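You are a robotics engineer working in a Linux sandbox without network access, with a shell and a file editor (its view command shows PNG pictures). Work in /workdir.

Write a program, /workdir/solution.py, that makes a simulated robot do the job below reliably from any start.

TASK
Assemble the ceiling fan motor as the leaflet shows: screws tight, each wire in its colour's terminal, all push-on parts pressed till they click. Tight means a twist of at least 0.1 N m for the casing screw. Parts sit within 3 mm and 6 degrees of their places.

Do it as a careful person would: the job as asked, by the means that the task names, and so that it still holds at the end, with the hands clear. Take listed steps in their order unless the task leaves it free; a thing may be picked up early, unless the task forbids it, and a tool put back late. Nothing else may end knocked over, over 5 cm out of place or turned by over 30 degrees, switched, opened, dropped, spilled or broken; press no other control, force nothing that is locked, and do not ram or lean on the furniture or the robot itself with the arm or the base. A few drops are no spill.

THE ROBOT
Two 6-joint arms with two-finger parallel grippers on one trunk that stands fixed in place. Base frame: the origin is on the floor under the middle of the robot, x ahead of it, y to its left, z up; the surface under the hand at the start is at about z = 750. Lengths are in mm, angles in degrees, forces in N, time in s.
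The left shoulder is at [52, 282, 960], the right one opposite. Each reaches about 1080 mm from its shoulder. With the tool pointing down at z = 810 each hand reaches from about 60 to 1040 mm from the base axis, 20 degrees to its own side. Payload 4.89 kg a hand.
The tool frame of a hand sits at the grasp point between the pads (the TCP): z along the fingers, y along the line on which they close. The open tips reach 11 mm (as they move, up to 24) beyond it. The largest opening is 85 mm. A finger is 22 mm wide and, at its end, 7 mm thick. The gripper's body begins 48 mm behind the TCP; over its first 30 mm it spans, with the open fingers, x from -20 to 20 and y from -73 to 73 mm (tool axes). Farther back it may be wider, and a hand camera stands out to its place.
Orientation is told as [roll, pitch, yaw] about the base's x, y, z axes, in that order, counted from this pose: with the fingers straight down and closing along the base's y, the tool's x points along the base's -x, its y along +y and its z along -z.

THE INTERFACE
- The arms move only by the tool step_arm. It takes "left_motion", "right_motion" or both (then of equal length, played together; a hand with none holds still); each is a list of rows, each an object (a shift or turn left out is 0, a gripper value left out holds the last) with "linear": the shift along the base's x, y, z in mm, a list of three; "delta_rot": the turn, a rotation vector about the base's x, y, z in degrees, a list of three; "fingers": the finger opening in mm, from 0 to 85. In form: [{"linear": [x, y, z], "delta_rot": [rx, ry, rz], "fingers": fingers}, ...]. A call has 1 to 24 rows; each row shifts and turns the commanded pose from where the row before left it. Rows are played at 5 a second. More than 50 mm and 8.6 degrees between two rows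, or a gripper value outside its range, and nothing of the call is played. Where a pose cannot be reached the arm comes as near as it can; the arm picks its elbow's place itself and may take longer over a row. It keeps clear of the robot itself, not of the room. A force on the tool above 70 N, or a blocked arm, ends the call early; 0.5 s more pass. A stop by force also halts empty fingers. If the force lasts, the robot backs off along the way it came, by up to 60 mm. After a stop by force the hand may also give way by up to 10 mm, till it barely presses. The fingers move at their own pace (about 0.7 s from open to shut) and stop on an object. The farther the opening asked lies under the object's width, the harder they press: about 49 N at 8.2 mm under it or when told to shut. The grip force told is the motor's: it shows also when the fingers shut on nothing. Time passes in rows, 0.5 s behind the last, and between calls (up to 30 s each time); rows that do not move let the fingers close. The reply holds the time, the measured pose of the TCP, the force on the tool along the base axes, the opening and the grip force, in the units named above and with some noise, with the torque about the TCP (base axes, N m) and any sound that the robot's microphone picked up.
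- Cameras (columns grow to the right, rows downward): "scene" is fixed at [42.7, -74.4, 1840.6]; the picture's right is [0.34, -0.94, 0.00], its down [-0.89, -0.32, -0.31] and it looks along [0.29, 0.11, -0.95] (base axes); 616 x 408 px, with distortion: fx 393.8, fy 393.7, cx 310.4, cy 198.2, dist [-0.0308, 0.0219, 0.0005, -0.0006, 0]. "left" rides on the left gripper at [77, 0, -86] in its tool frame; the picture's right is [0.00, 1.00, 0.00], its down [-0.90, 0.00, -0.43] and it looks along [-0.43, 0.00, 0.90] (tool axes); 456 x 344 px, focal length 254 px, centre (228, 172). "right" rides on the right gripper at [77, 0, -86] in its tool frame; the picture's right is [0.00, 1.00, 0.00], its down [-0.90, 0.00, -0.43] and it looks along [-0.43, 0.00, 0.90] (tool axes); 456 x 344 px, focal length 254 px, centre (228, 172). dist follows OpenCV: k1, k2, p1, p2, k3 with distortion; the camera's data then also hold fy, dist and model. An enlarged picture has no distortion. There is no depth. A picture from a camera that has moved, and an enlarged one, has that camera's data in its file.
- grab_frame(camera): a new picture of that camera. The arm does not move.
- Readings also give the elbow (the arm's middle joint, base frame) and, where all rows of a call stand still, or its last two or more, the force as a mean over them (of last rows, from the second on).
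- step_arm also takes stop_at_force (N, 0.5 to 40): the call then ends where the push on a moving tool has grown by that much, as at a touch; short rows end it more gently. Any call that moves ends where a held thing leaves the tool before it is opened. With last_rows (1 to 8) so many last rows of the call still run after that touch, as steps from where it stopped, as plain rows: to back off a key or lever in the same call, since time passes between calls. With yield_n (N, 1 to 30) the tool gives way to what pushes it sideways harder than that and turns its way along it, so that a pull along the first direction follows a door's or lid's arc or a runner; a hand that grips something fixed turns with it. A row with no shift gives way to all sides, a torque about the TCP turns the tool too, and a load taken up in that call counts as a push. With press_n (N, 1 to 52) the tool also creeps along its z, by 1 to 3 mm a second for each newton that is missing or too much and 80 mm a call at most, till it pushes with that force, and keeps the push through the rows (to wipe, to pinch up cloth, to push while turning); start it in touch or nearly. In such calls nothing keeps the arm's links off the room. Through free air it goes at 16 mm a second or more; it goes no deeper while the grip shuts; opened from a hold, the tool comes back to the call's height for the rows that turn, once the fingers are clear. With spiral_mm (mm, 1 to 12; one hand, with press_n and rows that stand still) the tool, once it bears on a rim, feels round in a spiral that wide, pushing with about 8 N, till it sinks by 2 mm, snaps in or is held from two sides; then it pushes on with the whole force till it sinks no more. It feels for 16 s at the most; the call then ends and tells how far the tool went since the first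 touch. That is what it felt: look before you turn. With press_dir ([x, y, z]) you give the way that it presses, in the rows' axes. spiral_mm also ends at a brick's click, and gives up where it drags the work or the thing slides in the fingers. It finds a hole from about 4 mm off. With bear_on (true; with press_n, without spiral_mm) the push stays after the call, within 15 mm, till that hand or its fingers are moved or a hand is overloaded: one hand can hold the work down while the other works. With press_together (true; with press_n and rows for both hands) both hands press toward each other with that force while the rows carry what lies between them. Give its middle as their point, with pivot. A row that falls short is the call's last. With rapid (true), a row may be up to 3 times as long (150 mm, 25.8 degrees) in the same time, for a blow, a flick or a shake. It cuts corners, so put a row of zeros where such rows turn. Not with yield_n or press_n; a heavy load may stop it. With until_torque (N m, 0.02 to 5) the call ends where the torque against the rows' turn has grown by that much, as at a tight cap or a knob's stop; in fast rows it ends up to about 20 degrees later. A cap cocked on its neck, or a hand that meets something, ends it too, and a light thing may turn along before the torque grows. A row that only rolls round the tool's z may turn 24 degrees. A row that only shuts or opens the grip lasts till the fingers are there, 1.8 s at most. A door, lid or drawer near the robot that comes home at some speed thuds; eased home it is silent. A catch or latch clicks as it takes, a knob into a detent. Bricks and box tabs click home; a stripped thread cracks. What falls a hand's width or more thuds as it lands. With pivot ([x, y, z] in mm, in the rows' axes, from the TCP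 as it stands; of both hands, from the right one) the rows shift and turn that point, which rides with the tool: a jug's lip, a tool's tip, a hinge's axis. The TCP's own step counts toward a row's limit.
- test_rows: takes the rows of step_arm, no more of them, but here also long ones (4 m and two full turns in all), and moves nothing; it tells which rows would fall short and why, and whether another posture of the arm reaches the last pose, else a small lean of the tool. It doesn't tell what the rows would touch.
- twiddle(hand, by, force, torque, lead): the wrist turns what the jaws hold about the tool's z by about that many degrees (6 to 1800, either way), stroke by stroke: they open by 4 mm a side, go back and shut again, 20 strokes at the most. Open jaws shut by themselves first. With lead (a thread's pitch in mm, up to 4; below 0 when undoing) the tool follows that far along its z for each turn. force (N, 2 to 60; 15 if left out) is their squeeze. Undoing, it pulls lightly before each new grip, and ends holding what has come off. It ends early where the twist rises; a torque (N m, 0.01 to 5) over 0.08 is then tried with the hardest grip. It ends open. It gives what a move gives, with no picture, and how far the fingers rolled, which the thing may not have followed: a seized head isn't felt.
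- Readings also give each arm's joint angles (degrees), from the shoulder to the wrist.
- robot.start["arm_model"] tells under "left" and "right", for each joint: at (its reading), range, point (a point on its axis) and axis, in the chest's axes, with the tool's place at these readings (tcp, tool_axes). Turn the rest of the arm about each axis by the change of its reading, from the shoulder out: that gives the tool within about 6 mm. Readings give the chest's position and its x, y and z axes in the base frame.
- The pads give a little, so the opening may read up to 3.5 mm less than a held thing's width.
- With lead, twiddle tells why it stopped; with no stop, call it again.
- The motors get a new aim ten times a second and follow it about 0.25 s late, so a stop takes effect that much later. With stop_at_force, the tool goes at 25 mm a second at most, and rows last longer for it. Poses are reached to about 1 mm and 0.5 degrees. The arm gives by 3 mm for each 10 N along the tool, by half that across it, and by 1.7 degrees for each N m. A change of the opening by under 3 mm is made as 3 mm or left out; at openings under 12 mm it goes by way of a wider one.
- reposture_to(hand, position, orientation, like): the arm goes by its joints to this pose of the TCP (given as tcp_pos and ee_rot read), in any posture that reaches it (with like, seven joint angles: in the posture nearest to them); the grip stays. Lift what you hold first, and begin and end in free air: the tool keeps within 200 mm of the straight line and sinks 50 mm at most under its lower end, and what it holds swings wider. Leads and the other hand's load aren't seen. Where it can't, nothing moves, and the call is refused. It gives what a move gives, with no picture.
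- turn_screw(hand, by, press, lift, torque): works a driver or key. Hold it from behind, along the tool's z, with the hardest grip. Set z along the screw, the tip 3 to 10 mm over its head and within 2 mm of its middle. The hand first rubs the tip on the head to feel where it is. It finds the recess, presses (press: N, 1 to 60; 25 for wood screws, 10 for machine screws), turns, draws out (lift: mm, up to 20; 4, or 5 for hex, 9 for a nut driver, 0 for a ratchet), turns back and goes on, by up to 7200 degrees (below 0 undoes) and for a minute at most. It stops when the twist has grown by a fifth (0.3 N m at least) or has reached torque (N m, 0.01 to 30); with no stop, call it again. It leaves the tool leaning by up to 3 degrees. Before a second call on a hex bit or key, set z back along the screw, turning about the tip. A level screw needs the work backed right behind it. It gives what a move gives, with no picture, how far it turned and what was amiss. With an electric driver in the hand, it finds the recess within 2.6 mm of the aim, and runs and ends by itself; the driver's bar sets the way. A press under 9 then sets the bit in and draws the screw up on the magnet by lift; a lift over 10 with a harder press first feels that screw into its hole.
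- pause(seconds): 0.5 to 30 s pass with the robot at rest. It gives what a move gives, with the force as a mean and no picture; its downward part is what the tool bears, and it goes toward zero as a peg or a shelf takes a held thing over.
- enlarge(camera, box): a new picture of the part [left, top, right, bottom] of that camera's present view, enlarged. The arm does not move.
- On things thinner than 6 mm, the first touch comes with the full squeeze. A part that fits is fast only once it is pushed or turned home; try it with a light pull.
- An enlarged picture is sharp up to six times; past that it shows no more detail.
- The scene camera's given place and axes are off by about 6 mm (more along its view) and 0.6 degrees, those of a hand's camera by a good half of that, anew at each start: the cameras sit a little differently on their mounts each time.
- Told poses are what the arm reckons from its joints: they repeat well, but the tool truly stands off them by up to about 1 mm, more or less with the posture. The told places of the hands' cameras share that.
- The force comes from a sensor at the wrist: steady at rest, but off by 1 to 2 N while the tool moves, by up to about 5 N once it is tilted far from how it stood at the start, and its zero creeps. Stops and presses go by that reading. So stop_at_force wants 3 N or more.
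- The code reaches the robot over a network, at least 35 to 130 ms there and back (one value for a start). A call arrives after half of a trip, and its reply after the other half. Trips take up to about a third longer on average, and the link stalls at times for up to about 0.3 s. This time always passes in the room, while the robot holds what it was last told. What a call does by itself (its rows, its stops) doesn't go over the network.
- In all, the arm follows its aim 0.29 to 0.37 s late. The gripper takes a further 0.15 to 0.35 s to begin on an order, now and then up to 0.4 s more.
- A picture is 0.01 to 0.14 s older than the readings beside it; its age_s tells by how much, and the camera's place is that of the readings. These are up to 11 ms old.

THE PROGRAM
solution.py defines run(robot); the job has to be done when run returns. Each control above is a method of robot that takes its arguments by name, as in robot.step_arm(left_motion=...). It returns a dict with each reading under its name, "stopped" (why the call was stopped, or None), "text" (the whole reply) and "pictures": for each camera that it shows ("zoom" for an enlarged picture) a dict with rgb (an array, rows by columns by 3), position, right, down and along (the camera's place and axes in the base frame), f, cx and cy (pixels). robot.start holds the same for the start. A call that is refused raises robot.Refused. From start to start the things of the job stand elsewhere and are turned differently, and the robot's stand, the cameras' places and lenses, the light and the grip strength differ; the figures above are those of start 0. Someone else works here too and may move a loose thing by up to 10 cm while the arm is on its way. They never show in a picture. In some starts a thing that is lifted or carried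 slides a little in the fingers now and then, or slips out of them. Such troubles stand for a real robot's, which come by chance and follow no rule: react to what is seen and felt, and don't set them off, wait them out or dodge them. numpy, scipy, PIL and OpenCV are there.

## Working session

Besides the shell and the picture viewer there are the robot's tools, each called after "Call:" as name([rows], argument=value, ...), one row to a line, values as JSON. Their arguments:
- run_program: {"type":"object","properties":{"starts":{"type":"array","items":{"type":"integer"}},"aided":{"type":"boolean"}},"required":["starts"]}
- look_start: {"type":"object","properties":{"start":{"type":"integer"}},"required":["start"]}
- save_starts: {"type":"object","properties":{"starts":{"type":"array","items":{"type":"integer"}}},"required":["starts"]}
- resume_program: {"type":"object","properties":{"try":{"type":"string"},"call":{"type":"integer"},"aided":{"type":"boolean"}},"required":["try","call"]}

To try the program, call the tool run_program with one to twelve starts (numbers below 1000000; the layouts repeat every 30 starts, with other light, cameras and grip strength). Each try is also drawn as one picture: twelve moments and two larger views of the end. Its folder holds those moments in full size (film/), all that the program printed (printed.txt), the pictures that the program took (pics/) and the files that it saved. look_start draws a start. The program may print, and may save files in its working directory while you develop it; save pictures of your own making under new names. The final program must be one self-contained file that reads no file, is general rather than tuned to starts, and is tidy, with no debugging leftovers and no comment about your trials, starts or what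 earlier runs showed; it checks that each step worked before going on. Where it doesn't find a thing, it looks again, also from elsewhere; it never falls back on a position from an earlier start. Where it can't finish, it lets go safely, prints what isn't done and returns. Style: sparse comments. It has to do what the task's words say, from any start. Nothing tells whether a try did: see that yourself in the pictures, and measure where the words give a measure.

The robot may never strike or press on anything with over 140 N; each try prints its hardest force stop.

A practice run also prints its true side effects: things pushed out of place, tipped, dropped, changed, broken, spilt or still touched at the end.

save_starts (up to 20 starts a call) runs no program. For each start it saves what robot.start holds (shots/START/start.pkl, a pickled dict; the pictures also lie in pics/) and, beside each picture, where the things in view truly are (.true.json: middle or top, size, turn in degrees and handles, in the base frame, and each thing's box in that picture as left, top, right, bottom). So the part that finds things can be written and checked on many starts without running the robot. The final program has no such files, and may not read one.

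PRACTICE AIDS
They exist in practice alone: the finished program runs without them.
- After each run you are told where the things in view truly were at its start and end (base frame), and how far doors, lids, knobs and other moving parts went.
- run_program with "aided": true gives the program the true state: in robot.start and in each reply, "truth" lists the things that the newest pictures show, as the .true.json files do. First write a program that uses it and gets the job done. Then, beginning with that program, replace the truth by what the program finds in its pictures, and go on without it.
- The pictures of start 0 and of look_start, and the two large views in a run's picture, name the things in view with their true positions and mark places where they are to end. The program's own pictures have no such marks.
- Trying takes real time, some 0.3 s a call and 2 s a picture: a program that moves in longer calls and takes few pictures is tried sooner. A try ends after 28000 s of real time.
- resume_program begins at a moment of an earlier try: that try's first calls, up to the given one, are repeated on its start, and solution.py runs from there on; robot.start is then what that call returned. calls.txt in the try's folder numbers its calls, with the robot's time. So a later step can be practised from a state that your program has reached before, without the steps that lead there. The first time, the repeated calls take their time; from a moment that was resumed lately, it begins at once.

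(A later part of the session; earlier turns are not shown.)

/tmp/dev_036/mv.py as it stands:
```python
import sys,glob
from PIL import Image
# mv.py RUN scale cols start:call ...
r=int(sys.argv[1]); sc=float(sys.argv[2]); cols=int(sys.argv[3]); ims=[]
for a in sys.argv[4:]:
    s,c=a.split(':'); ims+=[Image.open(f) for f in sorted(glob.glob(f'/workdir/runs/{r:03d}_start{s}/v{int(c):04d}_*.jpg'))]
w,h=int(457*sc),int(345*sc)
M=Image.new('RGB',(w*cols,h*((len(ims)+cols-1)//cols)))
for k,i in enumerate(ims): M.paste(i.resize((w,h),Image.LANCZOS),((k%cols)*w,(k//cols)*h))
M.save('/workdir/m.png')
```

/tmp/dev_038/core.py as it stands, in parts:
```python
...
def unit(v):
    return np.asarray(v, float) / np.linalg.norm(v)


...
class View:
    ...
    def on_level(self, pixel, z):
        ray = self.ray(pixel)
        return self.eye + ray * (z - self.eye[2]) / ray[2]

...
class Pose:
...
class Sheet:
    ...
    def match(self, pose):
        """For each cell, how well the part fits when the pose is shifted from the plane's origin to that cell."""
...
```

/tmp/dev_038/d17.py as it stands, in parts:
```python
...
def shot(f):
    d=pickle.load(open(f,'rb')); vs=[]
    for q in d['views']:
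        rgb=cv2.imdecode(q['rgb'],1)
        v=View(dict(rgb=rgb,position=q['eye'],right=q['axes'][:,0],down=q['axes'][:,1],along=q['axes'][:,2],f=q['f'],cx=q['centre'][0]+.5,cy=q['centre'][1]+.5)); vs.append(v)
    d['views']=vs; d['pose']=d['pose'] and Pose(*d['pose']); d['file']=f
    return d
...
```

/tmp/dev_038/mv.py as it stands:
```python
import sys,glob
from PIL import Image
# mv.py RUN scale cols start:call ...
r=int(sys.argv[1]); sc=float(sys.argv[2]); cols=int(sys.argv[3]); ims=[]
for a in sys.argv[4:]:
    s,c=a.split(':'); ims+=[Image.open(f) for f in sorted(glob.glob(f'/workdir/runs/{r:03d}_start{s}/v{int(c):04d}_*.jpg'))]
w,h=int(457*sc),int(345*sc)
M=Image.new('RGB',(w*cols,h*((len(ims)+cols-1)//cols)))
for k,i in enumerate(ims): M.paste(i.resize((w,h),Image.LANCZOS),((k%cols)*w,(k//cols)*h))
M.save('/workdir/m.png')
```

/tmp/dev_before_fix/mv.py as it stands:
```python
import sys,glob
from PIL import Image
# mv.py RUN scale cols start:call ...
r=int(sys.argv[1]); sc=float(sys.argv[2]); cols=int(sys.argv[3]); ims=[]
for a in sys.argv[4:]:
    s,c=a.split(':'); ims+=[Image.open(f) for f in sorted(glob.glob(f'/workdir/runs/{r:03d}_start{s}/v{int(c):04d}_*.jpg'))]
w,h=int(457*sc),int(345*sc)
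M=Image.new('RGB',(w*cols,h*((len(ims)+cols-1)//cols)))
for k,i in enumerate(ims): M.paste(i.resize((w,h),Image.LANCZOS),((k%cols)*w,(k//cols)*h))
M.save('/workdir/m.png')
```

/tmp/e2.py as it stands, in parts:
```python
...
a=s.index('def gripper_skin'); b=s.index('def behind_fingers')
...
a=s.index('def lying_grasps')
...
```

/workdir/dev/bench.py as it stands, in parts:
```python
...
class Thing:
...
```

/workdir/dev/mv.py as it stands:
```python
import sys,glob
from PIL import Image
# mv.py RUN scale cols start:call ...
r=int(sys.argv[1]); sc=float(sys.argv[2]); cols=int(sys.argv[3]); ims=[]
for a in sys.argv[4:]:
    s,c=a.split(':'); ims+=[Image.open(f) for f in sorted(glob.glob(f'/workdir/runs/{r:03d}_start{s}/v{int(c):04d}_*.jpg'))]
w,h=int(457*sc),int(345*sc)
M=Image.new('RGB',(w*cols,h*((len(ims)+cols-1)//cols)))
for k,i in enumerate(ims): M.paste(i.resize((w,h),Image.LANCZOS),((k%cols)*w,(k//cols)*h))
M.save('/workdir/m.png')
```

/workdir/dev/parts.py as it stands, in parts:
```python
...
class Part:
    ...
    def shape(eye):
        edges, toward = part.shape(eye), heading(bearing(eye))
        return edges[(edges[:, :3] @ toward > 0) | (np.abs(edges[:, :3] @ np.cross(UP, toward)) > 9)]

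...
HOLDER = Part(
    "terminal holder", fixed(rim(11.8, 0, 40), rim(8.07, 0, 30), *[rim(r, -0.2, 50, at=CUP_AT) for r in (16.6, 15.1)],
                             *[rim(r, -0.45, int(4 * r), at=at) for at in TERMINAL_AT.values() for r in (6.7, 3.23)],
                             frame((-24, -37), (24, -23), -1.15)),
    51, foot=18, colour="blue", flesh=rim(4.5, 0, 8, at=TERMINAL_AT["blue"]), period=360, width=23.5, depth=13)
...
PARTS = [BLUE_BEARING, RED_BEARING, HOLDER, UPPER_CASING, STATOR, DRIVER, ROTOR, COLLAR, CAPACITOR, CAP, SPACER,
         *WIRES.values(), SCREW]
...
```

```bash
cd /workdir && grep -h -E "TROUBLE.*(slipped|slid|sits badly)" runs/0{2[0-9],3[0-8]}_start*/log.txt | sed -E 's/^#[0-9]+ t[0-9]+ //' | sort | uniq -c | sort -rn; cat dev/core.py dev/setup.py
```

```text
     10 TROUBLE Trouble('the screw slipped out')
      4 TROUBLE Trouble('the spacer slipped out')
      3 TROUBLE Trouble('the rotor slipped out')
      2 TROUBLE Trouble('the screwdriver slipped out')
      2 TROUBLE Trouble('the red bearing slipped out')
      2 TROUBLE Trouble('the blue bearing slipped out')
      1 TROUBLE Trouble('the upper casing slipped out')
      1 TROUBLE Trouble('the stop collar slipped out')
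      1 TROUBLE Trouble('the stator slipped out')
      1 TROUBLE Trouble('the black wire slipped out')
import re
from dataclasses import dataclass, replace
from typing import Callable

import cv2
import numpy as np
from scipy.optimize import least_squares
from scipy.spatial.transform import Rotation

UP = np.array([0.0, 0.0, 1.0])
DOWNWARD = np.diag([-1.0, 1.0, -1.0])

# Bounds on the logarithms of red over green, blue over green, and brightness against the picture's.
COLOURS = {
    "red": ((0.35, 9), (-0.35, 9), (-9, 9)),
    "blue": ((-9, 0), (0.24, 9), (-9, 9)),
    "brass": ((-0.2, 0.4), (-9, -0.12), (-9, 9)),
    "copper": ((0.3, 9), (-9, -0.25), (-9, 9)),
    "grey": ((-0.15, 0.13), (-0.18, 0.2), (-1.0, 9)),
    "black": ((-0.25, 0.25), (-0.3, 0.25), (-9, -0.4)),
}


def vec(*values):
    return np.array(values, float)


def unit(v):
    return np.asarray(v, float) / np.linalg.norm(v)


def turn(rotvec):
    return Rotation.from_rotvec(np.radians(rotvec)).as_matrix()


def turn_y(deg):
    return turn([0, deg, 0])


def turn_z(deg):
    return turn([0, 0, deg])


def rotvec(matrix):
    return np.degrees(Rotation.from_matrix(matrix).as_rotvec())


def turn_onto(a, b):
    """The smallest rotation that takes direction a to direction b."""
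    axis = np.cross(unit(a), unit(b))
    size = np.linalg.norm(axis)
    return turn(axis / max(size, 1e-9) * np.degrees(np.arctan2(size, unit(a) @ unit(b))))


def wrap(deg, period=360.0):
    return (deg + period / 2) % period - period / 2


def bearing(v):
    return float(np.degrees(np.arctan2(v[1], v[0])))


def heading(deg):
    return vec(np.cos(np.radians(deg)), np.sin(np.radians(deg)), 0)


def flat(v):
    return float(np.hypot(v[0], v[1]))


class View:
    """A picture with its camera; mount is the camera's correction (shift, turn) in its own axes."""

    def __init__(self, picture, mount=np.zeros(6), offset=np.zeros(3)):
        self.rgb = np.asarray(picture["rgb"], np.float32)[..., :3]
        self.told = (np.array(picture["position"], float) + offset,
                     np.array([picture["right"], picture["down"], picture["along"]], float).T)
        self.f = float(picture["f"])
        self.centre = vec(picture["cx"], picture["cy"]) - 0.5
        self.size = vec(self.rgb.shape[1], self.rgb.shape[0])
        self.log = np.log(cv2.GaussianBlur(self.rgb, (0, 0), 0.8) + 12)
        self.eye = self.told[0] + self.told[1] @ mount[:3]
        self.axes = self.told[1] @ turn(mount[3:])
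        self.cache = {}

    def rebase(self, frame):
        self.eye, self.axes = frame.local(self.eye), frame.axes.T @ self.axes
        return self

    def blurred(self, sigma):
        sigma = round(2 * sigma) / 2
        if sigma not in self.cache:
            self.cache[sigma] = cv2.GaussianBlur(self.log, (0, 0), sigma) if sigma > 0.9 else self.log
        return self.cache[sigma]

    def mask(self, colour):
        if colour not in self.cache:
            red, green, blue = np.moveaxis(self.log, 2, 0)
            tones = np.dstack([red - green, blue - green, green - np.percentile(green, 65)])
            low, high = np.array(COLOURS[colour]).T
            self.cache[colour] = np.all((tones > low) & (tones < high), axis=2).astype(np.float32)
        return self.cache[colour]

    def project(self, points):
        local = (np.asarray(points, float) - self.eye) @ self.axes
        return self.f * local[..., :2] / np.maximum(local[..., 2:], 1.0) + self.centre

    def ray(self, pixel):
        return unit(self.axes @ np.append((np.asarray(pixel) - self.centre) / self.f, 1))

    def on_level(self, pixel, z):
        ray = self.ray(pixel)
        return self.eye + ray * (z - self.eye[2]) / ray[2]

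    def scale(self, point):
        return self.f / np.linalg.norm(point - self.eye)

    def inside(self, pixels, margin=2):
        return np.all((pixels >= margin) & (pixels <= self.size - 1 - margin), axis=-1)

    def sample(self, image, pixels):
        grid = np.asarray(pixels, np.float32)
        grid = grid[None] if grid.ndim == 2 else grid
        out = cv2.remap(image, grid[..., 0], grid[..., 1], cv2.INTER_LINEAR, borderMode=cv2.BORDER_REPLICATE)
        return out[0] if np.ndim(pixels) == 2 else out


class Pose:
    def __init__(self, at, axes=np.eye(3)):
        self.at, self.axes = np.array(at, float), np.array(axes, float)

    @property
    def axis(self):
        return self.axes[:, 2]

    @property
    def tilt(self):
        return float(np.degrees(np.arccos(np.clip(self.axes[2, 2], -1, 1))))

    @property
    def yaw(self):
        return bearing((turn_onto(self.axis, UP) @ self.axes)[:, 0])

    def point(self, *local):
        return self.at + self.axes @ vec(*local)

    def local(self, point):
        return self.axes.T @ (point - self.at)

    def edges(self, edges):
        return np.hstack([edges[:, :3] @ self.axes.T + self.at, edges[:, 3:] @ self.axes.T])

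    def shifted(self, shift):
        return Pose(self.at + shift, self.axes)

    def nudged(self, change):
        return Pose(self.at + change[:3], turn(change[3:]) @ self.axes)

    def inverse(self):
        return Pose(-self.axes.T @ self.at, self.axes.T)

    def __matmul__(self, other):
        return Pose(self.point(*other.at), self.axes @ other.axes)


# A shape maps the eye's place to the edges seen from there: rows of point and tangent, in the part's axes.

def rim(radius, z=0.0, count=60, arc=(0, 360), at=(0, 0)):
    a = np.radians(arc[0] + (np.arange(count) + 0.5) * (arc[1] - arc[0]) / count)
    c, s, zero = np.cos(a), np.sin(a), np.zeros(count)
    return np.stack([at[0] + radius * c, at[1] + radius * s, z + zero, -s, c, zero], 1)


def line(a, b, count=12):
    a, b = np.asarray(a, float), np.asarray(b, float)
    t = (np.arange(count)[:, None] + 0.5) / count
    return np.hstack([a + t * (b - a), np.tile(unit(b - a), (count, 1))])


def turned(*corners, step=1.0, bands=()):
    """A solid of revolution from its (radius, z) corners, top first; bands are heights where its colour changes."""
    r, z = np.array([(0, corners[0][1]), *corners, (0, corners[-1][1])], float).T
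    dr, dz = np.diff(r), np.diff(z)
    sharp = np.abs(wrap(np.degrees(np.diff(np.arctan2(dz, dr))))) > 40
    circles = [rim(radius, height, int(np.ceil(6.3 * radius / step))) for radius, height in corners]
    strides = np.geomspace(0.4, 1.5 * (z[0] - z[-1]), 16)[:, None, None]

    def facing(points, i, eye):
        sight = eye - points
        outward = (sight[:, :2] * points[:, :2]).sum(1) / np.linalg.norm(points[:, :2], axis=1)
        return dr[i] * sight[:, 2] - dz[i] * outward > 0

    def shape(eye):
        edges = []
        for i, circle in enumerate(circles):
            above, below = facing(circle[:, :3], i, eye), facing(circle[:, :3], i + 1, eye)
            edges.append(circle[above | below if sharp[i] or z[i + 1] in bands else above ^ below])
        for i in np.flatnonzero(dz):
            cosine = (r[i] + dr[i] / dz[i] * (eye[2] - z[i])) / max(flat(eye), 1e-6)
            for side in (-1, 1) if abs(cosine) < 1 else ():
                spoke = heading(bearing(eye) + side * np.degrees(np.arccos(cosine)))
                ends = [r[k] * spoke + z[k] * UP for k in (i, i + 1)]
                edges.append(line(*ends, int(np.ceil(-dz[i] / step * flat(eye) / np.linalg.norm(eye)))))
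        edges = np.vstack(edges)
        sight = eye - edges[:, :3]
        along = edges[:, :3] + strides * sight / np.linalg.norm(sight, axis=1, keepdims=True)
        buried = np.linalg.norm(along[..., :2], axis=2) < np.interp(-along[..., 2], -z, r, 0, 0) - 0.15
        return edges[~buried.any(0)]

    return shape


def frame(low, high, z):
    corners = [(low[0], low[1], z), (high[0], low[1], z), (high[0], high[1], z), (low[0], high[1], z)]
    return np.vstack([line(a, b, int(flat(np.subtract(b, a)))) for a, b in zip(corners, corners[1:] + corners[:1])])


def fixed(*pieces):
    edges = np.vstack(pieces)
    return lambda eye: edges


def rims(*circles):
    return fixed(*[rim(radius, z) for radius, z in circles])


def joined(*shapes):
    return lambda eye: np.vstack([shape(eye) for shape in shapes])


def thrice(*pieces):
    return fixed(*[Pose(np.zeros(3), turn_z(angle)).edges(np.vstack(pieces)) for angle in (0, 120, 240)])


def trace(view, edges):
    pixels = view.project(edges[:, :3])
    along = view.project(edges[:, :3] + 0.05 * edges[:, 3:]) - pixels
    along /= np.linalg.norm(along, axis=1, keepdims=True) + 1e-12
    return pixels, np.stack([along[:, 1], -along[:, 0]], 1)


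def nearest_edges(view, edges, reach):
    """For each model point, the picture's edge within reach (pixels) across it, and how clear it is."""
    pixels, normals = trace(view, edges)
    offsets = np.arange(-np.ceil(reach) - 1.5, np.ceil(reach) + 1.6, 0.5)
    strip = view.sample(view.log, pixels[:, None] + offsets[None, :, None] * normals[:, None])
    slope = np.linalg.norm(strip[:, 2:] - strip[:, :-2], axis=2)
    offsets = offsets[1:-1]
    peak = (slope[:, 1:-1] >= slope[:, :-2]) & (slope[:, 1:-1] >= slope[:, 2:])
    merit = peak * np.sqrt(slope[:, 1:-1]) * np.exp(-(offsets[1:-1] / reach) ** 2)
    rows, best = np.arange(len(pixels)), merit.argmax(1) + 1
    before, at, after = slope[rows, best - 1], slope[rows, best], slope[rows, best + 1]
    shift = np.clip(0.25 * (after - before) / np.maximum(2 * at - before - after, 1e-6), -0.5, 0.5)
    weight = at ** 2 / (at ** 2 + 0.03 ** 2) * (merit.max(1) > 0) * view.inside(pixels)
    return pixels + (offsets[best] + shift)[:, None] * normals, normals, weight


def fit_pose(shape, guess, views, spread, reaches, start=np.zeros(6)):
    """Moves the shape onto the views' edges; spread is the trust in the guess (mm, degrees, base axes).
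    Returns the pose and, for the worst view, the share of the shape's edges that were met."""
    change, spread = np.array(start), np.asarray(spread, float)
    for reach in reaches:
        pose = guess.nudged(change)
        seen = []
        for view in views:
            edges, scale = shape(pose.local(view.eye)), view.scale(pose.at)
            window = max(2.0, reach * scale)
            seen.append((view, edges, scale, window, *nearest_edges(view, pose.edges(edges), window)))

        def misses(trial):
            moved = guess.nudged(trial)
            return [((view.project(edges[:, :3] @ moved.axes.T + moved.at) - at) * normal).sum(1) / (0.3 * window)
                    for view, edges, _, window, at, normal, _ in seen]

        clarity = np.concatenate([entry[-1] for entry in seen])
        for _ in range(4):
            miss = np.concatenate(misses(change))
            slopes = np.stack([(np.concatenate(misses(change + 0.01 * e)) - miss) / 0.01 for e in np.eye(6)], 1)
            weighted = slopes.T * (0.25 * clarity / (1 + miss ** 2))
            change -= np.linalg.solve(weighted @ slopes + np.diag(spread ** -2), weighted @ miss + change / spread ** 2)
    shares = [np.mean(weight * (np.abs(miss) * 0.3 * window < max(0.9, 0.3 * scale)))
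              for miss, (_, _, scale, window, _, _, weight) in zip(misses(change), seen)]
    return guess.nudged(change), float(min(shares))


def edge_field(log, faint=0.04, pool=0.0):
    """The edges' doubled direction as two pictures, about 1 long where an edge is clear."""
    gx, gy = [cv2.Sobel(log, cv2.CV_32F, dx, 1 - dx, scale=0.125) for dx in (1, 0)]
    xx, yy, xy = [cv2.GaussianBlur(w.sum(2), (0, 0), pool) if pool else w.sum(2) for w in (gx * gx, gy * gy, gx * gy)]
    return [wave / (xx + yy + np.float32(faint ** 2)) for wave in (xx - yy, 2 * xy)]


def likely_changes(shape, guess, view, spread, blur, count=12000):
    """The few changes of the pose, out of many scattered by spread, that suit the view's edges best."""
    edges = guess.edges(shape(guess.local(view.eye)))
    edges = edges[np.linspace(0, len(edges) - 1, 120).astype(int)]
    angle = 2 * np.arctan2(*trace(view, edges)[1].T[::-1])
    draws = np.random.default_rng(0).standard_t(4, (count, 6))
    changes = draws * spread
    turns = Rotation.from_rotvec(changes[:, 3:], degrees=True).as_matrix()
    pixels = view.project((edges[:, :3] - guess.at) @ turns.transpose(0, 2, 1) + guess.at + changes[:, None, :3])
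    cosine, sine = [view.sample(wave, pixels) for wave in edge_field(view.blurred(blur * view.scale(guess.at)))]
    score = (cosine * np.cos(angle) + sine * np.sin(angle)).mean(1) - 0.01 * np.log1p(draws ** 2).sum(1)
    best = []
    for i in np.argsort(-score)[:600]:
        if all(np.abs(pixels[i] - pixels[k]).mean() > 0.6 * blur * view.scale(guess.at) for k in best):
            best.append(i)
    return changes[best[:12]]


class Sheet:
    """A view redrawn on the xy plane of a pose, half (mm) to each side, for matching a part by edge direction."""

    def __init__(self, view, part, plane, half, grain):
        self.view, self.part, self.plane, self.grain = view, part, plane, grain
        self.middle = int(np.ceil((half + 1.2 * part.extent) / grain))
        pixels, scale = self.grid(1), view.scale(plane.at)
        valid = view.inside(pixels, 3)
        self.field = [wave * valid for wave in edge_field(view.sample(view.blurred(0.5 * grain * scale), pixels))]
        self.coloured = view.sample(view.mask(part.colour), pixels) * valid if part.colour else None
        self.distance = grain * np.hypot(*(np.indices(valid.shape) - self.middle))
        self.ripples = None
        if part.texture and scale > 4:
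            detail = view.sample(view.log - view.blurred(0.3 * scale), self.grid(3))
            self.ripples = [wave[::3, ::3] * valid for wave in edge_field(detail, 0.008, 1.5 / grain)]

    def grid(self, fine):
        x, y = np.meshgrid(*[np.arange(-self.middle * fine, self.middle * fine + 1) * self.grain / fine] * 2)
        return self.view.project(self.plane.at + np.dstack([x, y]) @ self.plane.axes[:, :2].T)

    def spot(self, row, column):
        return self.plane.point((column - self.middle) * self.grain, (row - self.middle) * self.grain, 0)

    def cast(self, points):
        eye, local = self.plane.local(self.view.eye), (points - self.plane.at) @ self.plane.axes
        return (eye[:2] + (local[:, :2] - eye[:2]) * eye[2] / (eye[2] - local[:, 2:])) / self.grain

    @staticmethod
    def gather(image, cells, weights):
        size = int(np.abs(cells).max()) + 2
        stencil = np.zeros((2 * size + 1, 2 * size + 1), np.float32)
        low, part = np.floor(cells).astype(int) + size, cells - np.floor(cells)
        for dx, dy in ((0, 0), (0, 1), (1, 0), (1, 1)):
            share = np.abs(1 - dx - part[:, 0]) * np.abs(1 - dy - part[:, 1]) / len(cells)
            np.add.at(stencil, (low[:, 1] + dy, low[:, 0] + dx), share * weights)
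        return cv2.filter2D(image, -1, stencil, borderType=cv2.BORDER_CONSTANT)

    def agreement(self, field, edges):
        cells = self.cast(edges[:, :3])
        along = self.cast(edges[:, :3] + 0.05 * edges[:, 3:]) - cells
        angle = 2 * np.arctan2(along[:, 1], along[:, 0])
        return -self.gather(field[0], cells, np.cos(angle)) - self.gather(field[1], cells, np.sin(angle))

    def match(self, pose):
        """For each cell, how well the part fits when the pose is shifted from the plane's origin to that cell."""
        eye = pose.local(self.view.eye)
        score = self.agreement(self.field, pose.edges(self.part.shape(eye)))
        if self.ripples:
            share = 0.4 * np.clip(2 * flat(eye) / np.linalg.norm(eye) - 0.8, 0, 1)
            score += share * self.agreement(self.ripples, pose.edges(self.part.texture(eye)))
        if self.coloured is not None:
            cover = self.gather(self.coloured, self.cast(pose.edges(self.part.flesh)[:, :3]), 1.0)
            score *= np.clip(0.2 + 1.3 * cover, 0, 1)
        return score

    def best(self, pose, radius):
        score = np.where(self.distance <= radius, self.match(pose), -1)
        return Pose(self.spot(*np.unravel_index(score.argmax(), score.shape)), pose.axes), float(score.max())


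def search(part, guess, view, radius, grain, depths=(0.0,), turns=(0.0,), normal=UP):
    """The best match of the part within radius of the guess, trying shifts along the line of sight and turns."""
    sight = unit(guess.at - view.eye)
    hits = []
    for depth in depths:
        plane = Pose(guess.at + depth * sight, turn_onto(UP, normal))
        sheet = Sheet(view, part, plane, radius, grain)
        hits += [sheet.best(Pose(plane.at, turn(angle * normal) @ guess.axes), radius) for angle in turns]
    return max(hits, key=lambda hit: hit[1])


def find_casing(arm):
    """Roughly where the bearing seat of the lower casing is."""
    for x, y in ((470, 50), (470, 250), (470, -150), (620, 50), (340, 50)):
        arm.move(viewpoint(vec(x, y, 773), 430, lean=-15, slant=15), fingers=85, rest=1)
        seat, score = search(LOWER_CASING, Pose([x, y, 773]), arm.picture(), 260, 2.0, depths=(-30, -15, 0, 15, 30))
        if score > 0.35:
            return seat.at
    raise Stuck("the lower casing is not to be seen")


def calibrate(arm, seat):
    """Finds the camera's true mount from views of the bearing seat; returns the seat as this arm reckons it."""
    sightings = []

    def sight():
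        view = arm.close_up(seat, 70)
        found, _ = search(SEAT, Pose(seat), view, 16, 0.35, depths=np.arange(-12, 13, 3.0))
        found, share = fit_pose(SEAT.shape, found, [view], (3, 3, 6, 0.3, 0.3, 0.3), (0.7, 0.5, 0.4))
        if share > 0.6:
            sightings.append((view.told, (found.at - view.eye) @ view.axes))

    def residuals(x):
        out = [x[3:6] / 3.5, x[6:] / 0.35]
        for (eye, axes), seen in sightings:
            miss = turn(x[6:]).T @ (axes.T @ (x[:3] - eye) - x[3:6]) - seen
            along = miss @ unit(seen)
            out += [(miss - along * unit(seen)) / 0.15, [along / 1.5]]
        return np.concatenate(out)

    for height in (65, 80, 50):
        arm.move(Pose(seat + 200 * UP, tool()), Pose(seat + height * UP, tool()), fingers=85, rest=2)
        sight()
        for degrees in (110, -220):
            arm.roll(degrees)
            sight()
        arm.roll(110)
        for goal in (viewpoint(seat, 190, lean=28), viewpoint(seat, 300, slant=2), viewpoint(seat, 190, lean=-28, slant=5),
                     Pose(seat + [20, 80 * arm.sign, 80], tool())):
            arm.move(goal, rest=2)
            sight()
        if len(sightings) >= 6:
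            solved = least_squares(residuals, np.append(seat, np.zeros(6)), loss="soft_l1", f_scale=1.5, x_scale=1.0)
            if np.percentile(np.abs(solved.fun[6:]), 83) < 3:
                arm.mount = solved.x[3:]
                return solved.x[:3]
    raise Stuck(f"the {arm.side} camera's views of the bearing seat disagree")
```

```bash
cd /workdir && for s in 152 169; do echo == $s; grep -n -E "^#" runs/039_start$s/log.txt | awk -F'[# ]' '$2>150 && $2<350' | cut -d: -f2- | cut -c1-150 | grep -A40 "DROP rotor" | head -40; done
```

```text
== 152
== 169
```

```bash
cd /workdir && for s in 152 169; do echo == $s; grep -E "^#|truth rotor" runs/039_start$s/log.txt | cut -c1-140 | grep -A34 "DROP rotor" | head -34; done
```

```text
== 152
#142 t215 DROP rotor 7
#146 t222 TROUBLE Trouble('the rotor slipped out')
#152 t228 measure red bearing <463.8,9.7,777.5 t0.0 b-0 y-0.0> <464.2,9.8,776.7 t0.7 b169 y-0.0> 0.98
#158 t233 inspect rotor right <472.6,-5.4,780.6 t0.3 b-30 y0.0> 0.10
#158 t233 inspect rotor right <467.6,-5.0,772.6 t24.2 b-87 y0.0> 0.18
#162 t237 spot rotor (([34.0,-117.0] 0.89) ([271.0,40.0] 0.27))
#167 t242 inspect rotor right <494.1,-104.3,791.2 t2.6 b-124 y-0.0> 0.39
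#167 t242 inspect rotor right <493.0,-108.1,788.8 t12.0 b-132 y0.3> 0.42
#175 t258 inspect rotor left <754.2,78.3,773.7 t1.4 b-114 y-0.0> 0.09
#192 t271 spot rotor (([33.0,-100.0] 0.81))
#197 t276 inspect rotor right <495.0,-105.6,789.6 t3.4 b-97 y0.0> 0.38
#197 t276 inspect rotor right <495.0,-105.6,789.6 t3.4 b-97 y0.0> 0.38
#201 t281 spot rotor (([31.0,-115.0] 0.89))
#206 t286 inspect rotor right <494.8,-103.6,790.1 t0.8 b-117 y-0.0> 0.34
#206 t286 inspect rotor right <492.3,-108.6,793.4 t14.0 b-118 y1.4> 0.39
#224 t305 spot rotor (([26.0,275.0] 0.91) ([26.0,-105.0] 0.82))
#230 t316 inspect rotor left <493.1,281.6,789.7 t4.0 b-53 y-0.0> 0.43
#230 t316 inspect rotor left <483.5,288.1,790.7 t9.9 b146 y0.8> 0.44
#234 t320 spot rotor ()
#240 t331 inspect rotor right <494.7,-105.3,792.1 t5.1 b-103 y-0.0> 0.42
#240 t331 inspect rotor right <494.7,-105.3,792.1 t5.1 b-103 y-0.0> 0.42
#246 t338 inspect rotor right <357.7,-186.4,785.5 t1.6 b-79 y-0.0> 0.13
#264 t356 spot rotor (([30.0,275.0] 0.79) ([31.0,-100.0] 0.71))
#270 t367 inspect rotor left <484.4,283.8,801.2 t0.4 b-166 y-0.0> 0.37
#270 t367 inspect rotor left <488.3,284.8,777.2 t14.5 b157 y-0.0> 0.44
#274 t371 spot rotor ()
#280 t382 inspect rotor right <493.8,-104.6,792.4 t4.4 b-109 y-0.0> 0.43
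#280 t382 inspect rotor right <493.8,-104.6,792.4 t4.4 b-109 y-0.0> 0.43
#286 t389 inspect rotor right <358.1,-186.7,781.7 t1.7 b-74 y-0.0> 0.10
#286 t389 FAILED Stuck('the rotor is not to be found')
#289 t394 STEP 3 stator
#295 t403 measure red bearing <463.8,9.7,777.5 t0.0 b-0 y-0.0> <463.9,9.8,777.8 t0.6 b12 y-0.0> 0.97
#301 t410 inspect stator right <354.5,-195.1,791.1 t0.2 b165 y0.0> 0.70
#302 t410 pick stator right <354.2,-195.1,868.1 t180.0 b0 y180.0> 16 30 0.00
== 169
#142 t214 DROP rotor 9
#146 t221 TROUBLE Trouble('the rotor slipped out')
#152 t227 measure red bearing <514.3,10.6,777.2 t0.0 b0 y0.1> <514.6,10.4,776.8 t0.4 b169 y0.1> 0.49
#158 t232 inspect rotor right <523.5,6.0,777.2 t1.6 b4 y-0.0> 0.19
#158 t232 inspect rotor right <534.1,-23.9,767.2 t29.1 b119 y0.1> 0.20
#162 t236 spot rotor (([22.0,-52.0] 0.79) ([216.0,-80.0] 0.26))
#167 t241 inspect rotor right <541.0,-41.7,781.5 t1.7 b-121 y-0.0> 0.25
#167 t241 inspect rotor right <529.8,-43.3,787.5 t25.5 b-177 y-0.4> 0.35
#173 t251 inspect rotor right <775.1,-55.0,733.4 t1.1 b4 y0.0> 0.10
#180 t264 inspect rotor left <743.9,53.2,757.7 t2.6 b-168 y-0.0> 0.11
#187 t278 inspect rotor right <751.6,-25.2,796.5 t1.8 b-78 y0.0> 0.10
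#193 t291 inspect rotor left <793.8,283.3,767.9 t2.6 b35 y-0.0> 0.11
#210 t304 spot rotor (([25.0,-48.0] 0.70) ([218.0,64.0] 0.23))
#215 t309 inspect rotor right <538.0,-34.7,788.0 t2.1 b-99 y-0.0> 0.26
#215 t309 inspect rotor right <529.6,-41.7,788.9 t24.1 b175 y0.6> 0.36
#219 t314 spot rotor (([17.0,-48.0] 0.77) ([218.0,-9.0] 0.22))
#224 t318 inspect rotor right <527.8,-41.4,803.7 t2.7 b140 y0.0> 0.27
#224 t318 inspect rotor right <529.5,-42.2,786.2 t27.8 b177 y0.6> 0.34
#231 t334 inspect rotor left <741.5,45.2,786.6 t2.4 b96 y-0.0> 0.08
#238 t348 inspect rotor right <750.5,-4.8,746.6 t3.8 b148 y-0.0> 0.09
#244 t356 inspect rotor right <746.6,-154.8,760.1 t1.1 b-179 y-0.0> 0.07
#250 t368 inspect rotor left <792.3,282.0,773.8 t2.4 b-32 y-0.0> 0.09
#267 t381 spot rotor (([26.0,273.0] 0.91) ([-112.0,-196.0] 0.25))
#273 t391 inspect rotor left <536.2,285.4,796.5 t1.9 b-157 y0.0> 0.43
#273 t391 inspect rotor left <536.2,285.4,796.5 t1.9 b-157 y0.0> 0.43
#277 t396 spot rotor (([224.0,389.0] 0.23) ([228.0,153.0] 0.21))
#283 t406 inspect rotor right <393.7,-188.5,805.5 t0.9 b163 y0.0> 0.02
#289 t417 inspect rotor left <742.9,413.1,762.2 t1.2 b-177 y-0.0> 0.06
#295 t426 inspect rotor left <735.0,170.8,810.6 t1.2 b-99 y0.0> 0.08
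#312 t439 spot rotor (([29.0,274.0] 0.76) ([15.0,-83.0] 0.26))
#318 t450 inspect rotor left <535.8,285.5,798.5 t0.5 b-143 y-0.0> 0.40
#318 t450 inspect rotor left <534.9,282.9,780.5 t13.2 b178 y-0.1> 0.43
#322 t454 spot rotor (([230.0,153.0] 0.24) ([225.0,391.0] 0.23))
#328 t465 inspect rotor right <534.1,-39.7,786.0 t3.0 b-54 y-0.0> 0.26
```

```bash
cd /workdir && python3 dev/mv.py 39 0.75 4 152:167 169:167 && grep -h "truth rotor" runs/039_start{152,169}/log.txt | head; grep -E "^#" runs/039_start169/log.txt | grep -B6 "DROP rotor" | cut -c1-140; grep -E "^#" runs/039_start152/log.txt | grep -B6 "DROP rotor" | cut -c1-140
```

```text
#113 t172 let go 1.72 0
#120 t183 thumb 1 -0.49
#121 t184 STEP 2 rotor
#127 t190 measure red bearing <514.3,10.6,777.2 t0.0 b0 y0.1> <514.4,10.5,777.4 t0.4 b-120 y0.1> 0.95
#133 t202 inspect rotor right <581.7,-179.3,783.1 t0.2 b-7 y-0.0> 0.85
#134 t202 pick rotor right <581.8,-247.9,791.4 t180.0 b0 y180.0> 12.40 26.40 0.00
#142 t214 DROP rotor 9
#113 t174 let go 1.24 0
#120 t184 thumb 1 -0.50
#121 t185 STEP 2 rotor
#127 t191 measure red bearing <463.8,9.7,777.5 t0.0 b-0 y-0.0> <463.9,9.8,777.4 t0.4 b110 y-0.0> 0.95
#133 t203 inspect rotor right <524.0,-205.0,783.2 t0.3 b166 y-0.0> 0.88
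#134 t203 pick rotor right <524.0,-273.6,791.6 t180.0 b0 y180.0> 12.40 26.40 0.00
#142 t215 DROP rotor 7
```

View /workdir/m.png

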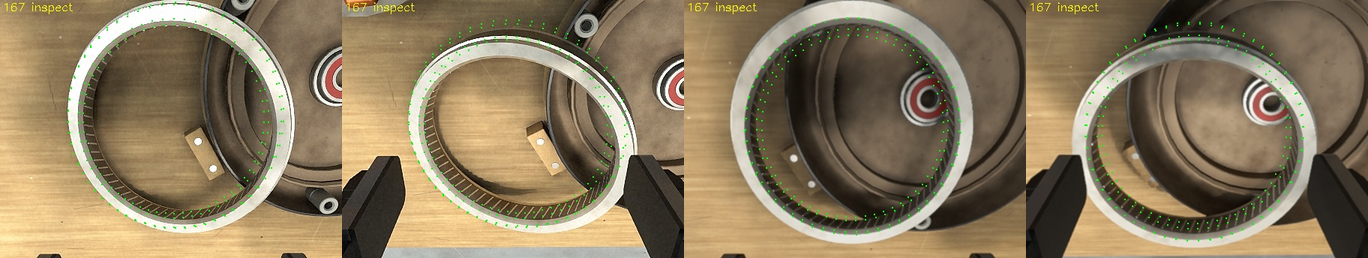

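```bash
cd /workdir && cat > /tmp/a.py <<'E'
exec(open('/workdir/dev/d17.py').read())
for f in ('152/d0167','169/d0167'):
    d=shot(f'/workdir/runs/039_start{f}.pkl')
    print(d['truth'])
E
python3 /tmp/a.py; grep -c truth runs/039_start*/log.txt; nproc; free -g; ls runs/039_start152 | head -30; du -sh runs
```

```text
[{'name': 'fan rotor', 'centre': [497.0, -105.0, 793.0], 'size': [148.0, 148.0, 21.0], 'yaw': -74.0, 'tilt': 16, 'foot_top_z': [762.0, 824.0]}, {'name': 'wound stator', 'centre': [354.0, -195.0, 828.0], 'size': [122.0, 122.0, 121.0], 'yaw': -70.0, 'tilt': 0, 'foot_top_z': [768.0, 889.0]}, {'name': 'brass spacer', 'centre': [260.0, 155.0, 770.0], 'size': [24.0, 22.0, 17.0], 'yaw': 28.0, 'tilt': 0, 'foot_top_z': [762.0, 779.0]}, {'name': 'upper fan casing', 'centre': [489.0, 285.0, 784.0], 'size': [203.0, 203.0, 43.0], 'yaw': -65.0, 'tilt': 0, 'foot_top_z': [762.0, 805.0]}, {'name': 'stop collar', 'centre': [314.0, 160.0, 775.0], 'size': [26.0, 25.0, 10.0], 'yaw': -90.0, 'tilt': 0, 'foot_top_z': [770.0, 780.0]}, {'name': 'red-sealed bearing', 'centre': [464.0, 10.0, 772.0], 'size': [32.0, 32.0, 10.0], 'yaw': -105.0, 'tilt': 0, 'foot_top_z': [767.0, 777.0]}, {'name': 'blue-sealed bearing', 'centre': [314.0, 285.0, 775.0], 'size': [35.0, 35.0, 11.0], 'yaw': -90.0, 'tilt': 0, 'foot_top_z': [770.0, 781.0]}, {'name': 'casing screw', 'centre': [266.0, 248.0, 766.0], 'size': [11.0, 11.0, 20.0], 'yaw': -11.0, 'tilt': 79, 'foot_top_z': [759.0, 773.0]}, {'name': 'casing screw', 'centre': [278.0, 350.0, 766.0], 'size': [11.0, 11.0, 20.0], 'yaw': 27.0, 'tilt': 79, 'foot_top_z': [759.0, 773.0]}, {'name': 'casing screw', 'centre': [341.0, 103.0, 766.0], 'size': [11.0, 11.0, 20.0], 'yaw': 93.0, 'tilt': 79, 'foot_top_z': [759.0, 773.0]}, {'name': 'nylon terminal holder',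 'centre': [308.0, -25.0, 771.0], 'size': [88.0, 48.0, 18.0], 'yaw': -1.0, 'tilt': 0, 'foot_top_z': [762.0, 780.0]}, {'name': 'running capacitor', 'centre': [264.0, -301.0, 775.0], 'size': [27.0, 27.0, 46.0], 'yaw': -100.0, 'tilt': 90, 'foot_top_z': [762.0, 789.0]}, {'name': 'red wire tail', 'centre': [474.0, -320.0, 798.0], 'size': [8.0, 8.0, 67.0], 'yaw': -90.0, 'tilt': 0, 'foot_top_z': [765.0, 832.0]}, {'name': 'blue wire tail', 'centre': [384.0, -320.0, 798.0], 'size': [8.0, 8.0, 67.0], 'yaw': -90.0, 'tilt': 0, 'foot_top_z': [765.0, 832.0]}, {'name': 'black wire tail', 'centre': [429.0, -320.0, 798.0], 'size': [8.0, 8.0, 67.0], 'yaw': -90.0, 'tilt': 0, 'foot_top_z': [765.0, 832.0]}, {'name': 'rubber shaft cap', 'centre': [618.0, -374.0, 770.0], 'size': [24.0, 24.0, 17.0], 'yaw': -145.0, 'tilt': 0, 'foot_top_z': [762.0, 779.0]}]
[{'name': 'fan rotor', 'centre': [535.0, -43.0, 804.0], 'size': [148.0, 148.0, 21.0], 'yaw': -158.0, 'tilt': 0, 'foot_top_z': [793.0, 814.0]}, {'name': 'wound stator', 'centre': [404.0, -195.0, 828.0], 'size': [122.0, 122.0, 121.0], 'yaw': -70.0, 'tilt': 0, 'foot_top_z': [768.0, 889.0]}, {'name': 'brass spacer', 'centre': [316.0, 219.0, 770.0], 'size': [24.0, 22.0, 17.0], 'yaw': -65.0, 'tilt': 0, 'foot_top_z': [762.0, 779.0]}, {'name': 'upper fan casing', 'centre': [539.0, 285.0, 784.0], 'size': [203.0, 203.0, 43.0], 'yaw': -65.0, 'tilt': 0, 'foot_top_z': [762.0, 805.0]}, {'name': 'stop collar', 'centre': [364.0, 160.0, 775.0], 'size': [26.0, 25.0, 10.0], 'yaw': -90.0, 'tilt': 0, 'foot_top_z': [770.0, 780.0]}, {'name': 'red-sealed bearing', 'centre': [514.0, 10.0, 772.0], 'size': [32.0, 32.0, 10.0], 'yaw': -90.0, 'tilt': 0, 'foot_top_z': [767.0, 777.0]}, {'name': 'blue-sealed bearing', 'centre': [364.0, 285.0, 775.0], 'size': [35.0, 35.0, 11.0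], 'yaw': -90.0, 'tilt': 0, 'foot_top_z': [770.0, 781.0]}, {'name': 'casing screw', 'centre': [297.0, 399.0, 754.0], 'size': [11.0, 11.0, 20.0], 'yaw': 150.0, 'tilt': 79, 'foot_top_z': [745.0, 763.0]}, {'name': 'casing screw', 'centre': [315.0, 328.0, 764.0], 'size': [11.0, 11.0, 20.0], 'yaw': -89.0, 'tilt': 90, 'foot_top_z': [757.0, 771.0]}, {'name': 'casing screw', 'centre': [348.0, 198.0, 766.0], 'size': [11.0, 11.0, 20.0], 'yaw': 176.0, 'tilt': 79, 'foot_top_z': [758.0, 774.0]}, {'name': 'nylon terminal holder', 'centre': [304.0, -39.0, 770.0], 'size': [88.0, 48.0, 18.0], 'yaw': -95.0, 'tilt': 25, 'foot_top_z': [750.0, 790.0]}, {'name': 'running capacitor', 'centre': [343.0, -333.0, 775.0], 'size': [27.0, 27.0, 46.0], 'yaw': -130.0, 'tilt': 90, 'foot_top_z': [762.0, 789.0]}, {'name': 'red wire tail', 'centre': [524.0, -320.0, 798.0], 'size': [8.0, 8.0, 67.0], 'yaw': -90.0, 'tilt': 0, 'foot_top_z': [765.0, 832.0]}, {'name': 'blue wire tail', 'centre': [434.0, -320.0, 798.0], 'size': [8.0, 8.0, 67.0], 'yaw': -90.0, 'tilt': 0, 'foot_top_z': [765.0, 832.0]}, {'name': 'black wire tail', 'centre': [479.0, -320.0, 798.0], 'size': [8.0, 8.0, 67.0], 'yaw': -90.0, 'tilt': 0, 'foot_top_z': [765.0, 832.0]}, {'name': 'rubber shaft cap', 'centre': [666.0, -334.0, 770.0], 'size': [24.0, 24.0, 17.0], 'yaw': -92.0, 'tilt': 0, 'foot_top_z': [762.0, 779.0]}]
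runs/039_start150/log.txt:175
runs/039_start152/log.txt:344
runs/039_start153/log.txt:144
runs/039_start154/log.txt:267
runs/039_start158/log.txt:166
runs/039_start160/log.txt:220
runs/039_start161/log.txt:186
runs/039_start162/log.txt:325
runs/039_start167/log.txt:56
runs/039_start169/log.txt:274
2
               total        used        free      shared  buff/cache   available
Mem:               3           0           3           0           0           3
Swap:              0           0           0
calls.txt
d0059.pkl
d0076.pkl
d0093.pkl
d0099.pkl
d0110.pkl
d0127.pkl
d0133.pkl
d0152.pkl
d0158.pkl
d0167.pkl
d0175.pkl
d0197.pkl
d0206.pkl
d0230.pkl
d0240.pkl
d0246.pkl
d0270.pkl
d0280.pkl
d0286.pkl
d0295.pkl
d0301.pkl
d0321.pkl
d0327.pkl
d0336.pkl
d0348.pkl
d0364.pkl
d0368.pkl
d0379.pkl
d0384.pkl
4.5G	runs
```

```bash
cd /workdir && cat > dev/t29.py <<'E'
exec(open('/workdir/dev/d17.py').read())
import time,os
byname={p.name:p for p in PARTS}
KEY={'red bearing': 'red-sealed', 'blue bearing': 'blue-sealed', 'upper casing': 'upper', 'screw': 'casing screw', 'rubber cap': 'shaft cap'}
def aim(v):
    c=[unit(x.on_level(np.array(x.rgb.shape[1::-1])/2,700)-x.eye) for x in v]
    N=[np.eye(3)-np.outer(a,a) for a in c]; return np.linalg.solve(sum(N),sum(a@x.eye for a,x in zip(N,v)))
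def cases(pattern='039_start*'):
    for lg in sorted(glob.glob(f'/workdir/runs/{pattern}/log.txt')):
        seen={}
        for l in open(lg):
            m=re.match(r'#(\d+) t\d+ inspect ([a-z ]+) (left|right) <.*> ([-\d.]+)',l)
            if m: seen.setdefault(int(m[1]),[m[2]]).append(float(m[4]))
        for n,(name,*scores) in seen.items():
            f=lg[:-7]+f'd{n:04d}.pkl'; d=shot(f); part=byname[name]; near=aim(d['views'])
            ts=[t for t in d['truth'] if KEY.get(name,name) in t['name']]
            v=d['views'][0]
            off=lambda t: np.linalg.norm(np.cross(np.array(t['centre'])-v.eye,unit(near-v.eye)))
            t=min(ts,key=off) if ts else None
            yield dict(f=f,name=name,scores=scores,near=near,truth=t,off=t and off(t),pose=(d['pose'].at,d['pose'].axes))
if __name__=='__main__':
    C=list(cases()); pickle.dump(C,open('/tmp/cases.pkl','wb'))
    for c in C:
        part=byname[c['name']]; t=c['truth']; p=Pose(*c['pose']); mid=Thing(part,p).middle
        there=t and c['off']<20+.25*part.extent
        acc=c['scores'][-1]>part.sure+.04*(len(c['scores'])>1)
        err=t and np.linalg.norm(mid-t['centre'])
        if there and (not acc or len(c['scores'])>1 or err>4+7*(part is HOLDER) or abs(p.tilt-t['tilt'])>8) or (acc and not there):
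            print(c['f'][23:-4],c['name'],c['scores'],'ACC' if acc else 'rej','off',t and round(c['off']),'err',t and round(err),round(p.tilt),t and (t['centre'],t['tilt']))
    print(len(C))
E
time python3 dev/t29.py
```

```text
150/d0112 red bearing [0.96] ACC off 2 err 1 1 ([360.0, 427.0, 767.0], 180)
150/d0179 rotor [0.36, 0.39] rej off 2 err 10 12 ([500.0, -16.0, 792.0], 15)
150/d0225 rotor [0.42, 0.42] rej off 15 err 13 4 ([500.0, -16.0, 792.0], 15)
150/d0234 rotor [0.32, 0.39] rej off 4 err 9 11 ([500.0, -16.0, 792.0], 15)
150/d0277 rotor [0.34, 0.75] ACC off 10 err 1 15 ([500.0, -16.0, 792.0], 15)
150/d0783 screwdriver [0.72] ACC off None err None 85 None
150/d0804 screwdriver [0.59] ACC off None err None 89 None
150/d0823 screwdriver [0.72] ACC off None err None 85 None
152/d0099 red bearing [0.94] ACC off 27 err 0 1 ([370.0, 237.0, 767.0], 0)
152/d0167 rotor [0.39, 0.42] rej off 4 err 15 12 ([497.0, -105.0, 793.0], 16)
152/d0197 rotor [0.38, 0.38] rej off 16 err 14 3 ([497.0, -105.0, 793.0], 16)
152/d0206 rotor [0.34, 0.39] rej off 6 err 10 14 ([497.0, -105.0, 793.0], 16)
152/d0240 rotor [0.42, 0.42] rej off 16 err 11 5 ([497.0, -105.0, 793.0], 16)
152/d0280 rotor [0.43, 0.43] rej off 17 err 11 4 ([497.0, -105.0, 793.0], 16)
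152/d0491 upper casing [0.44, 0.59] rej off 32 err 1 10 ([475.0, 151.0, 801.0], 10)
152/d0500 upper casing [0.5, 0.7] ACC off 5 err 2 10 ([475.0, 151.0, 801.0], 10)
152/d1143 screw [0.6] ACC off 116 err 123 58 ([584.0, -213.0, 766.0], 79)
152/d1250 screw [0.42, 0.48] rej off 19 err 2 26 ([600.0, -16.0, 792.0], 31)
152/d1259 screw [0.54, 0.54] rej off 7 err 4 3 ([600.0, -16.0, 792.0], 31)
152/d1467 screwdriver [0.7] ACC off 9 err 3 85 ([475.0, -441.0, 777.0], 0)
152/d1489 screwdriver [0.73] ACC off 7 err 3 85 ([475.0, -433.0, 777.0], 22)
152/d1510 screwdriver [0.72] ACC off 1 err 3 85 ([476.0, -439.0, 777.0], 22)
152/d1628 terminal holder [0.72] ACC off 34 err 7 1 ([365.0, -73.0, 771.0], 0)
153/d0097 red bearing [0.33, 0.83] ACC off 3 err 1 42 ([437.0, 256.0, 776.0], 42)
153/d0828 screwdriver [0.67] ACC off None err None 86 None
153/d0847 screwdriver [0.65] ACC off None err None 86 None
153/d0868 screwdriver [0.65] ACC off None err None 85 None
154/d0167 rotor [0.25, 0.45] rej off 4 err 5 13 ([537.0, -100.0, 789.0], 13)
154/d0214 rotor [0.26, 0.45] rej off 12 err 15 10 ([537.0, -100.0, 789.0], 13)
154/d0223 rotor [0.23, 0.46] rej off 7 err 3 14 ([537.0, -100.0, 789.0], 13)
154/d0229 rotor [0.57] ACC off 137 err 162 2 ([537.0, -100.0, 789.0], 13)
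154/d0240 rotor [0.58] ACC off 162 err 163 3 ([537.0, -100.0, 789.0], 13)
154/d0251 rotor [0.62] ACC off 162 err 163 3 ([537.0, -100.0, 789.0], 13)
154/d0263 rotor [0.59] ACC off 163 err 163 2 ([537.0, -100.0, 789.0], 13)
154/d0274 rotor [0.58] ACC off 163 err 163 3 ([537.0, -100.0, 789.0], 13)
154/d0285 rotor [0.61] ACC off 162 err 163 3 ([537.0, -100.0, 789.0], 13)
154/d0297 rotor [0.59] ACC off 163 err 162 3 ([537.0, -100.0, 789.0], 13)
154/d0317 rotor [0.34, 0.49] rej off 5 err 3 14 ([537.0, -100.0, 789.0], 13)
154/d0371 rotor [0.24, 0.43] rej off 13 err 10 10 ([537.0, -100.0, 789.0], 13)
154/d0380 rotor [0.24, 0.43] rej off 7 err 11 12 ([537.0, -100.0, 789.0], 13)
154/d0836 screwdriver [0.76] ACC off None err None 85 None
154/d0856 screwdriver [0.75] ACC off None err None 85 None
154/d0878 screwdriver [0.77] ACC off None err None 85 None
154/d1404 blue wire [0.45, 0.74] ACC off 33 err 1 88 ([442.0, -59.0, 766.0], 90)
158/d0252 rotor [0.4, 0.77] ACC off 2 err 1 12 ([509.0, -151.0, 788.0], 12)
158/d0472 upper casing [0.23, 0.64] ACC off 38 err 1 10 ([476.0, 158.0, 801.0], 10)
158/d0783 screwdriver [0.67] ACC off None err None 85 None
158/d0802 screwdriver [0.66] ACC off None err None 86 None
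158/d0822 screwdriver [0.66] ACC off None err None 86 None
160/d0110 red bearing [0.28, 0.87] ACC off 0 err 1 39 ([271.0, 298.0, 775.0], 39)
160/d0199 rotor [0.27, 0.41] rej off 3 err 11 10 ([458.0, -195.0, 789.0], 13)
160/d0246 rotor [0.41, 0.46] rej off 12 err 2 15 ([458.0, -195.0, 789.0], 13)
160/d0255 rotor [0.34, 0.41] rej off 7 err 15 9 ([458.0, -195.0, 789.0], 13)
160/d0292 rotor [0.38, 0.38] rej off 8 err 12 4 ([458.0, -195.0, 789.0], 13)
160/d0301 rotor [0.27, 0.43] rej off 7 err 10 10 ([458.0, -195.0, 789.0], 13)
160/d0342 rotor [0.27, 0.81] ACC off 12 err 1 13 ([458.0, -195.0, 789.0], 13)
160/d0399 stator [0.25, 0.32] rej off 41 err 5 13 ([340.0, -181.0, 825.0], 9)
160/d0861 screwdriver [0.74] ACC off None err None 85 None
160/d0881 screwdriver [0.76] ACC off None err None 86 None
160/d0901 screwdriver [0.7] ACC off None err None 86 None
160/d1448 red wire [0.79] ACC off 32 err 1 91 ([429.0, 232.0, 766.0], 90)
161/d0158 rotor [0.24, 0.33] rej off 31 err 8 13 ([594.0, -146.0, 794.0], 17)
161/d0167 rotor [0.26, 0.27] rej off 3 err 12 9 ([594.0, -146.0, 794.0], 17)
161/d0208 rotor [0.3, 0.34] rej off 20 err 15 11 ([594.0, -146.0, 794.0], 17)
161/d0217 rotor [0.35, 0.35] rej off 5 err 15 3 ([594.0, -146.0, 794.0], 17)
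161/d0534 upper casing [0.51, 0.72] ACC off 2 err 0 10 ([579.0, 117.0, 801.0], 10)
161/d0912 screwdriver [0.66] ACC off None err None 86 None
161/d0933 screwdriver [0.66] ACC off None err None 86 None
161/d0953 screwdriver [0.67] ACC off None err None 86 None
162/d0234 stator [0.41] rej off 3 err 7 14 ([298.0, -213.0, 832.0], 19)
162/d0257 stator [0.43] rej off 10 err 5 11 ([298.0, -213.0, 832.0], 19)
162/d0275 stator [0.42, 0.43] rej off 4 err 4 22 ([298.0, -213.0, 832.0], 19)
162/d0284 stator [0.43, 0.43] rej off 10 err 6 11 ([298.0, -213.0, 832.0], 19)
162/d0307 stator [0.44] rej off 10 err 5 11 ([298.0, -213.0, 832.0], 19)
162/d0325 stator [0.42, 0.42] rej off 4 err 6 12 ([298.0, -213.0, 832.0], 19)
162/d0334 stator [0.42, 0.42] rej off 11 err 5 11 ([298.0, -213.0, 832.0], 19)
162/d0357 stator [0.45] ACC off 9 err 6 11 ([298.0, -213.0, 832.0], 19)
162/d0375 stator [0.43, 0.39] rej off 4 err 10 11 ([298.0, -213.0, 832.0], 19)
162/d0384 stator [0.43, 0.43] rej off 9 err 6 11 ([298.0, -213.0, 832.0], 19)
162/d0407 stator [0.43] rej off 9 err 6 11 ([298.0, -213.0, 832.0], 19)
162/d1293 screwdriver [0.73] ACC off 8 err 5 85 ([329.0, -594.0, 777.0], 0)
162/d1314 screwdriver [0.7] ACC off 7 err 5 85 ([329.0, -601.0, 777.0], 0)
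162/d1334 screwdriver [0.74] ACC off 4 err 3 85 ([328.0, -590.0, 777.0], 22)
167/d0177 rotor [0.32, 0.87] ACC off 2 err 1 6 ([460.0, -154.0, 780.0], 6)
169/d0167 rotor [0.25, 0.35] rej off 6 err 26 26 ([535.0, -43.0, 804.0], 0)
169/d0215 rotor [0.26, 0.36] rej off 7 err 25 24 ([535.0, -43.0, 804.0], 0)
169/d0224 rotor [0.27, 0.34] rej off 13 err 27 28 ([535.0, -43.0, 804.0], 0)
169/d0328 rotor [0.26] rej off 30 err 28 3 ([535.0, -43.0, 804.0], 0)
169/d0618 spacer [0.92] ACC off 1 err 1 0 ([413.0, 117.0, 770.0], 180)
169/d0684 upper casing [0.47, 0.57] rej off 23 err 1 10 ([526.0, 169.0, 801.0], 10)
169/d0693 upper casing [0.5, 0.67] ACC off 2 err 1 10 ([526.0, 169.0, 801.0], 10)
169/d1103 screwdriver [0.67] ACC off 2 err 5 85 ([479.0, -395.0, 777.0], 0)
169/d1124 screwdriver [0.66] ACC off 7 err 4 85 ([480.0, -400.0, 777.0], 0)
169/d1137 screwdriver [0.67] ACC off 4 err 5 86 ([480.0, -401.0, 777.0], 0)
169/d1157 screwdriver [0.69] ACC off 4 err 3 86 ([480.0, -396.0, 777.0], 0)
544
real	0m5.432s
user	0m5.059s
sys	0m0.475s
```

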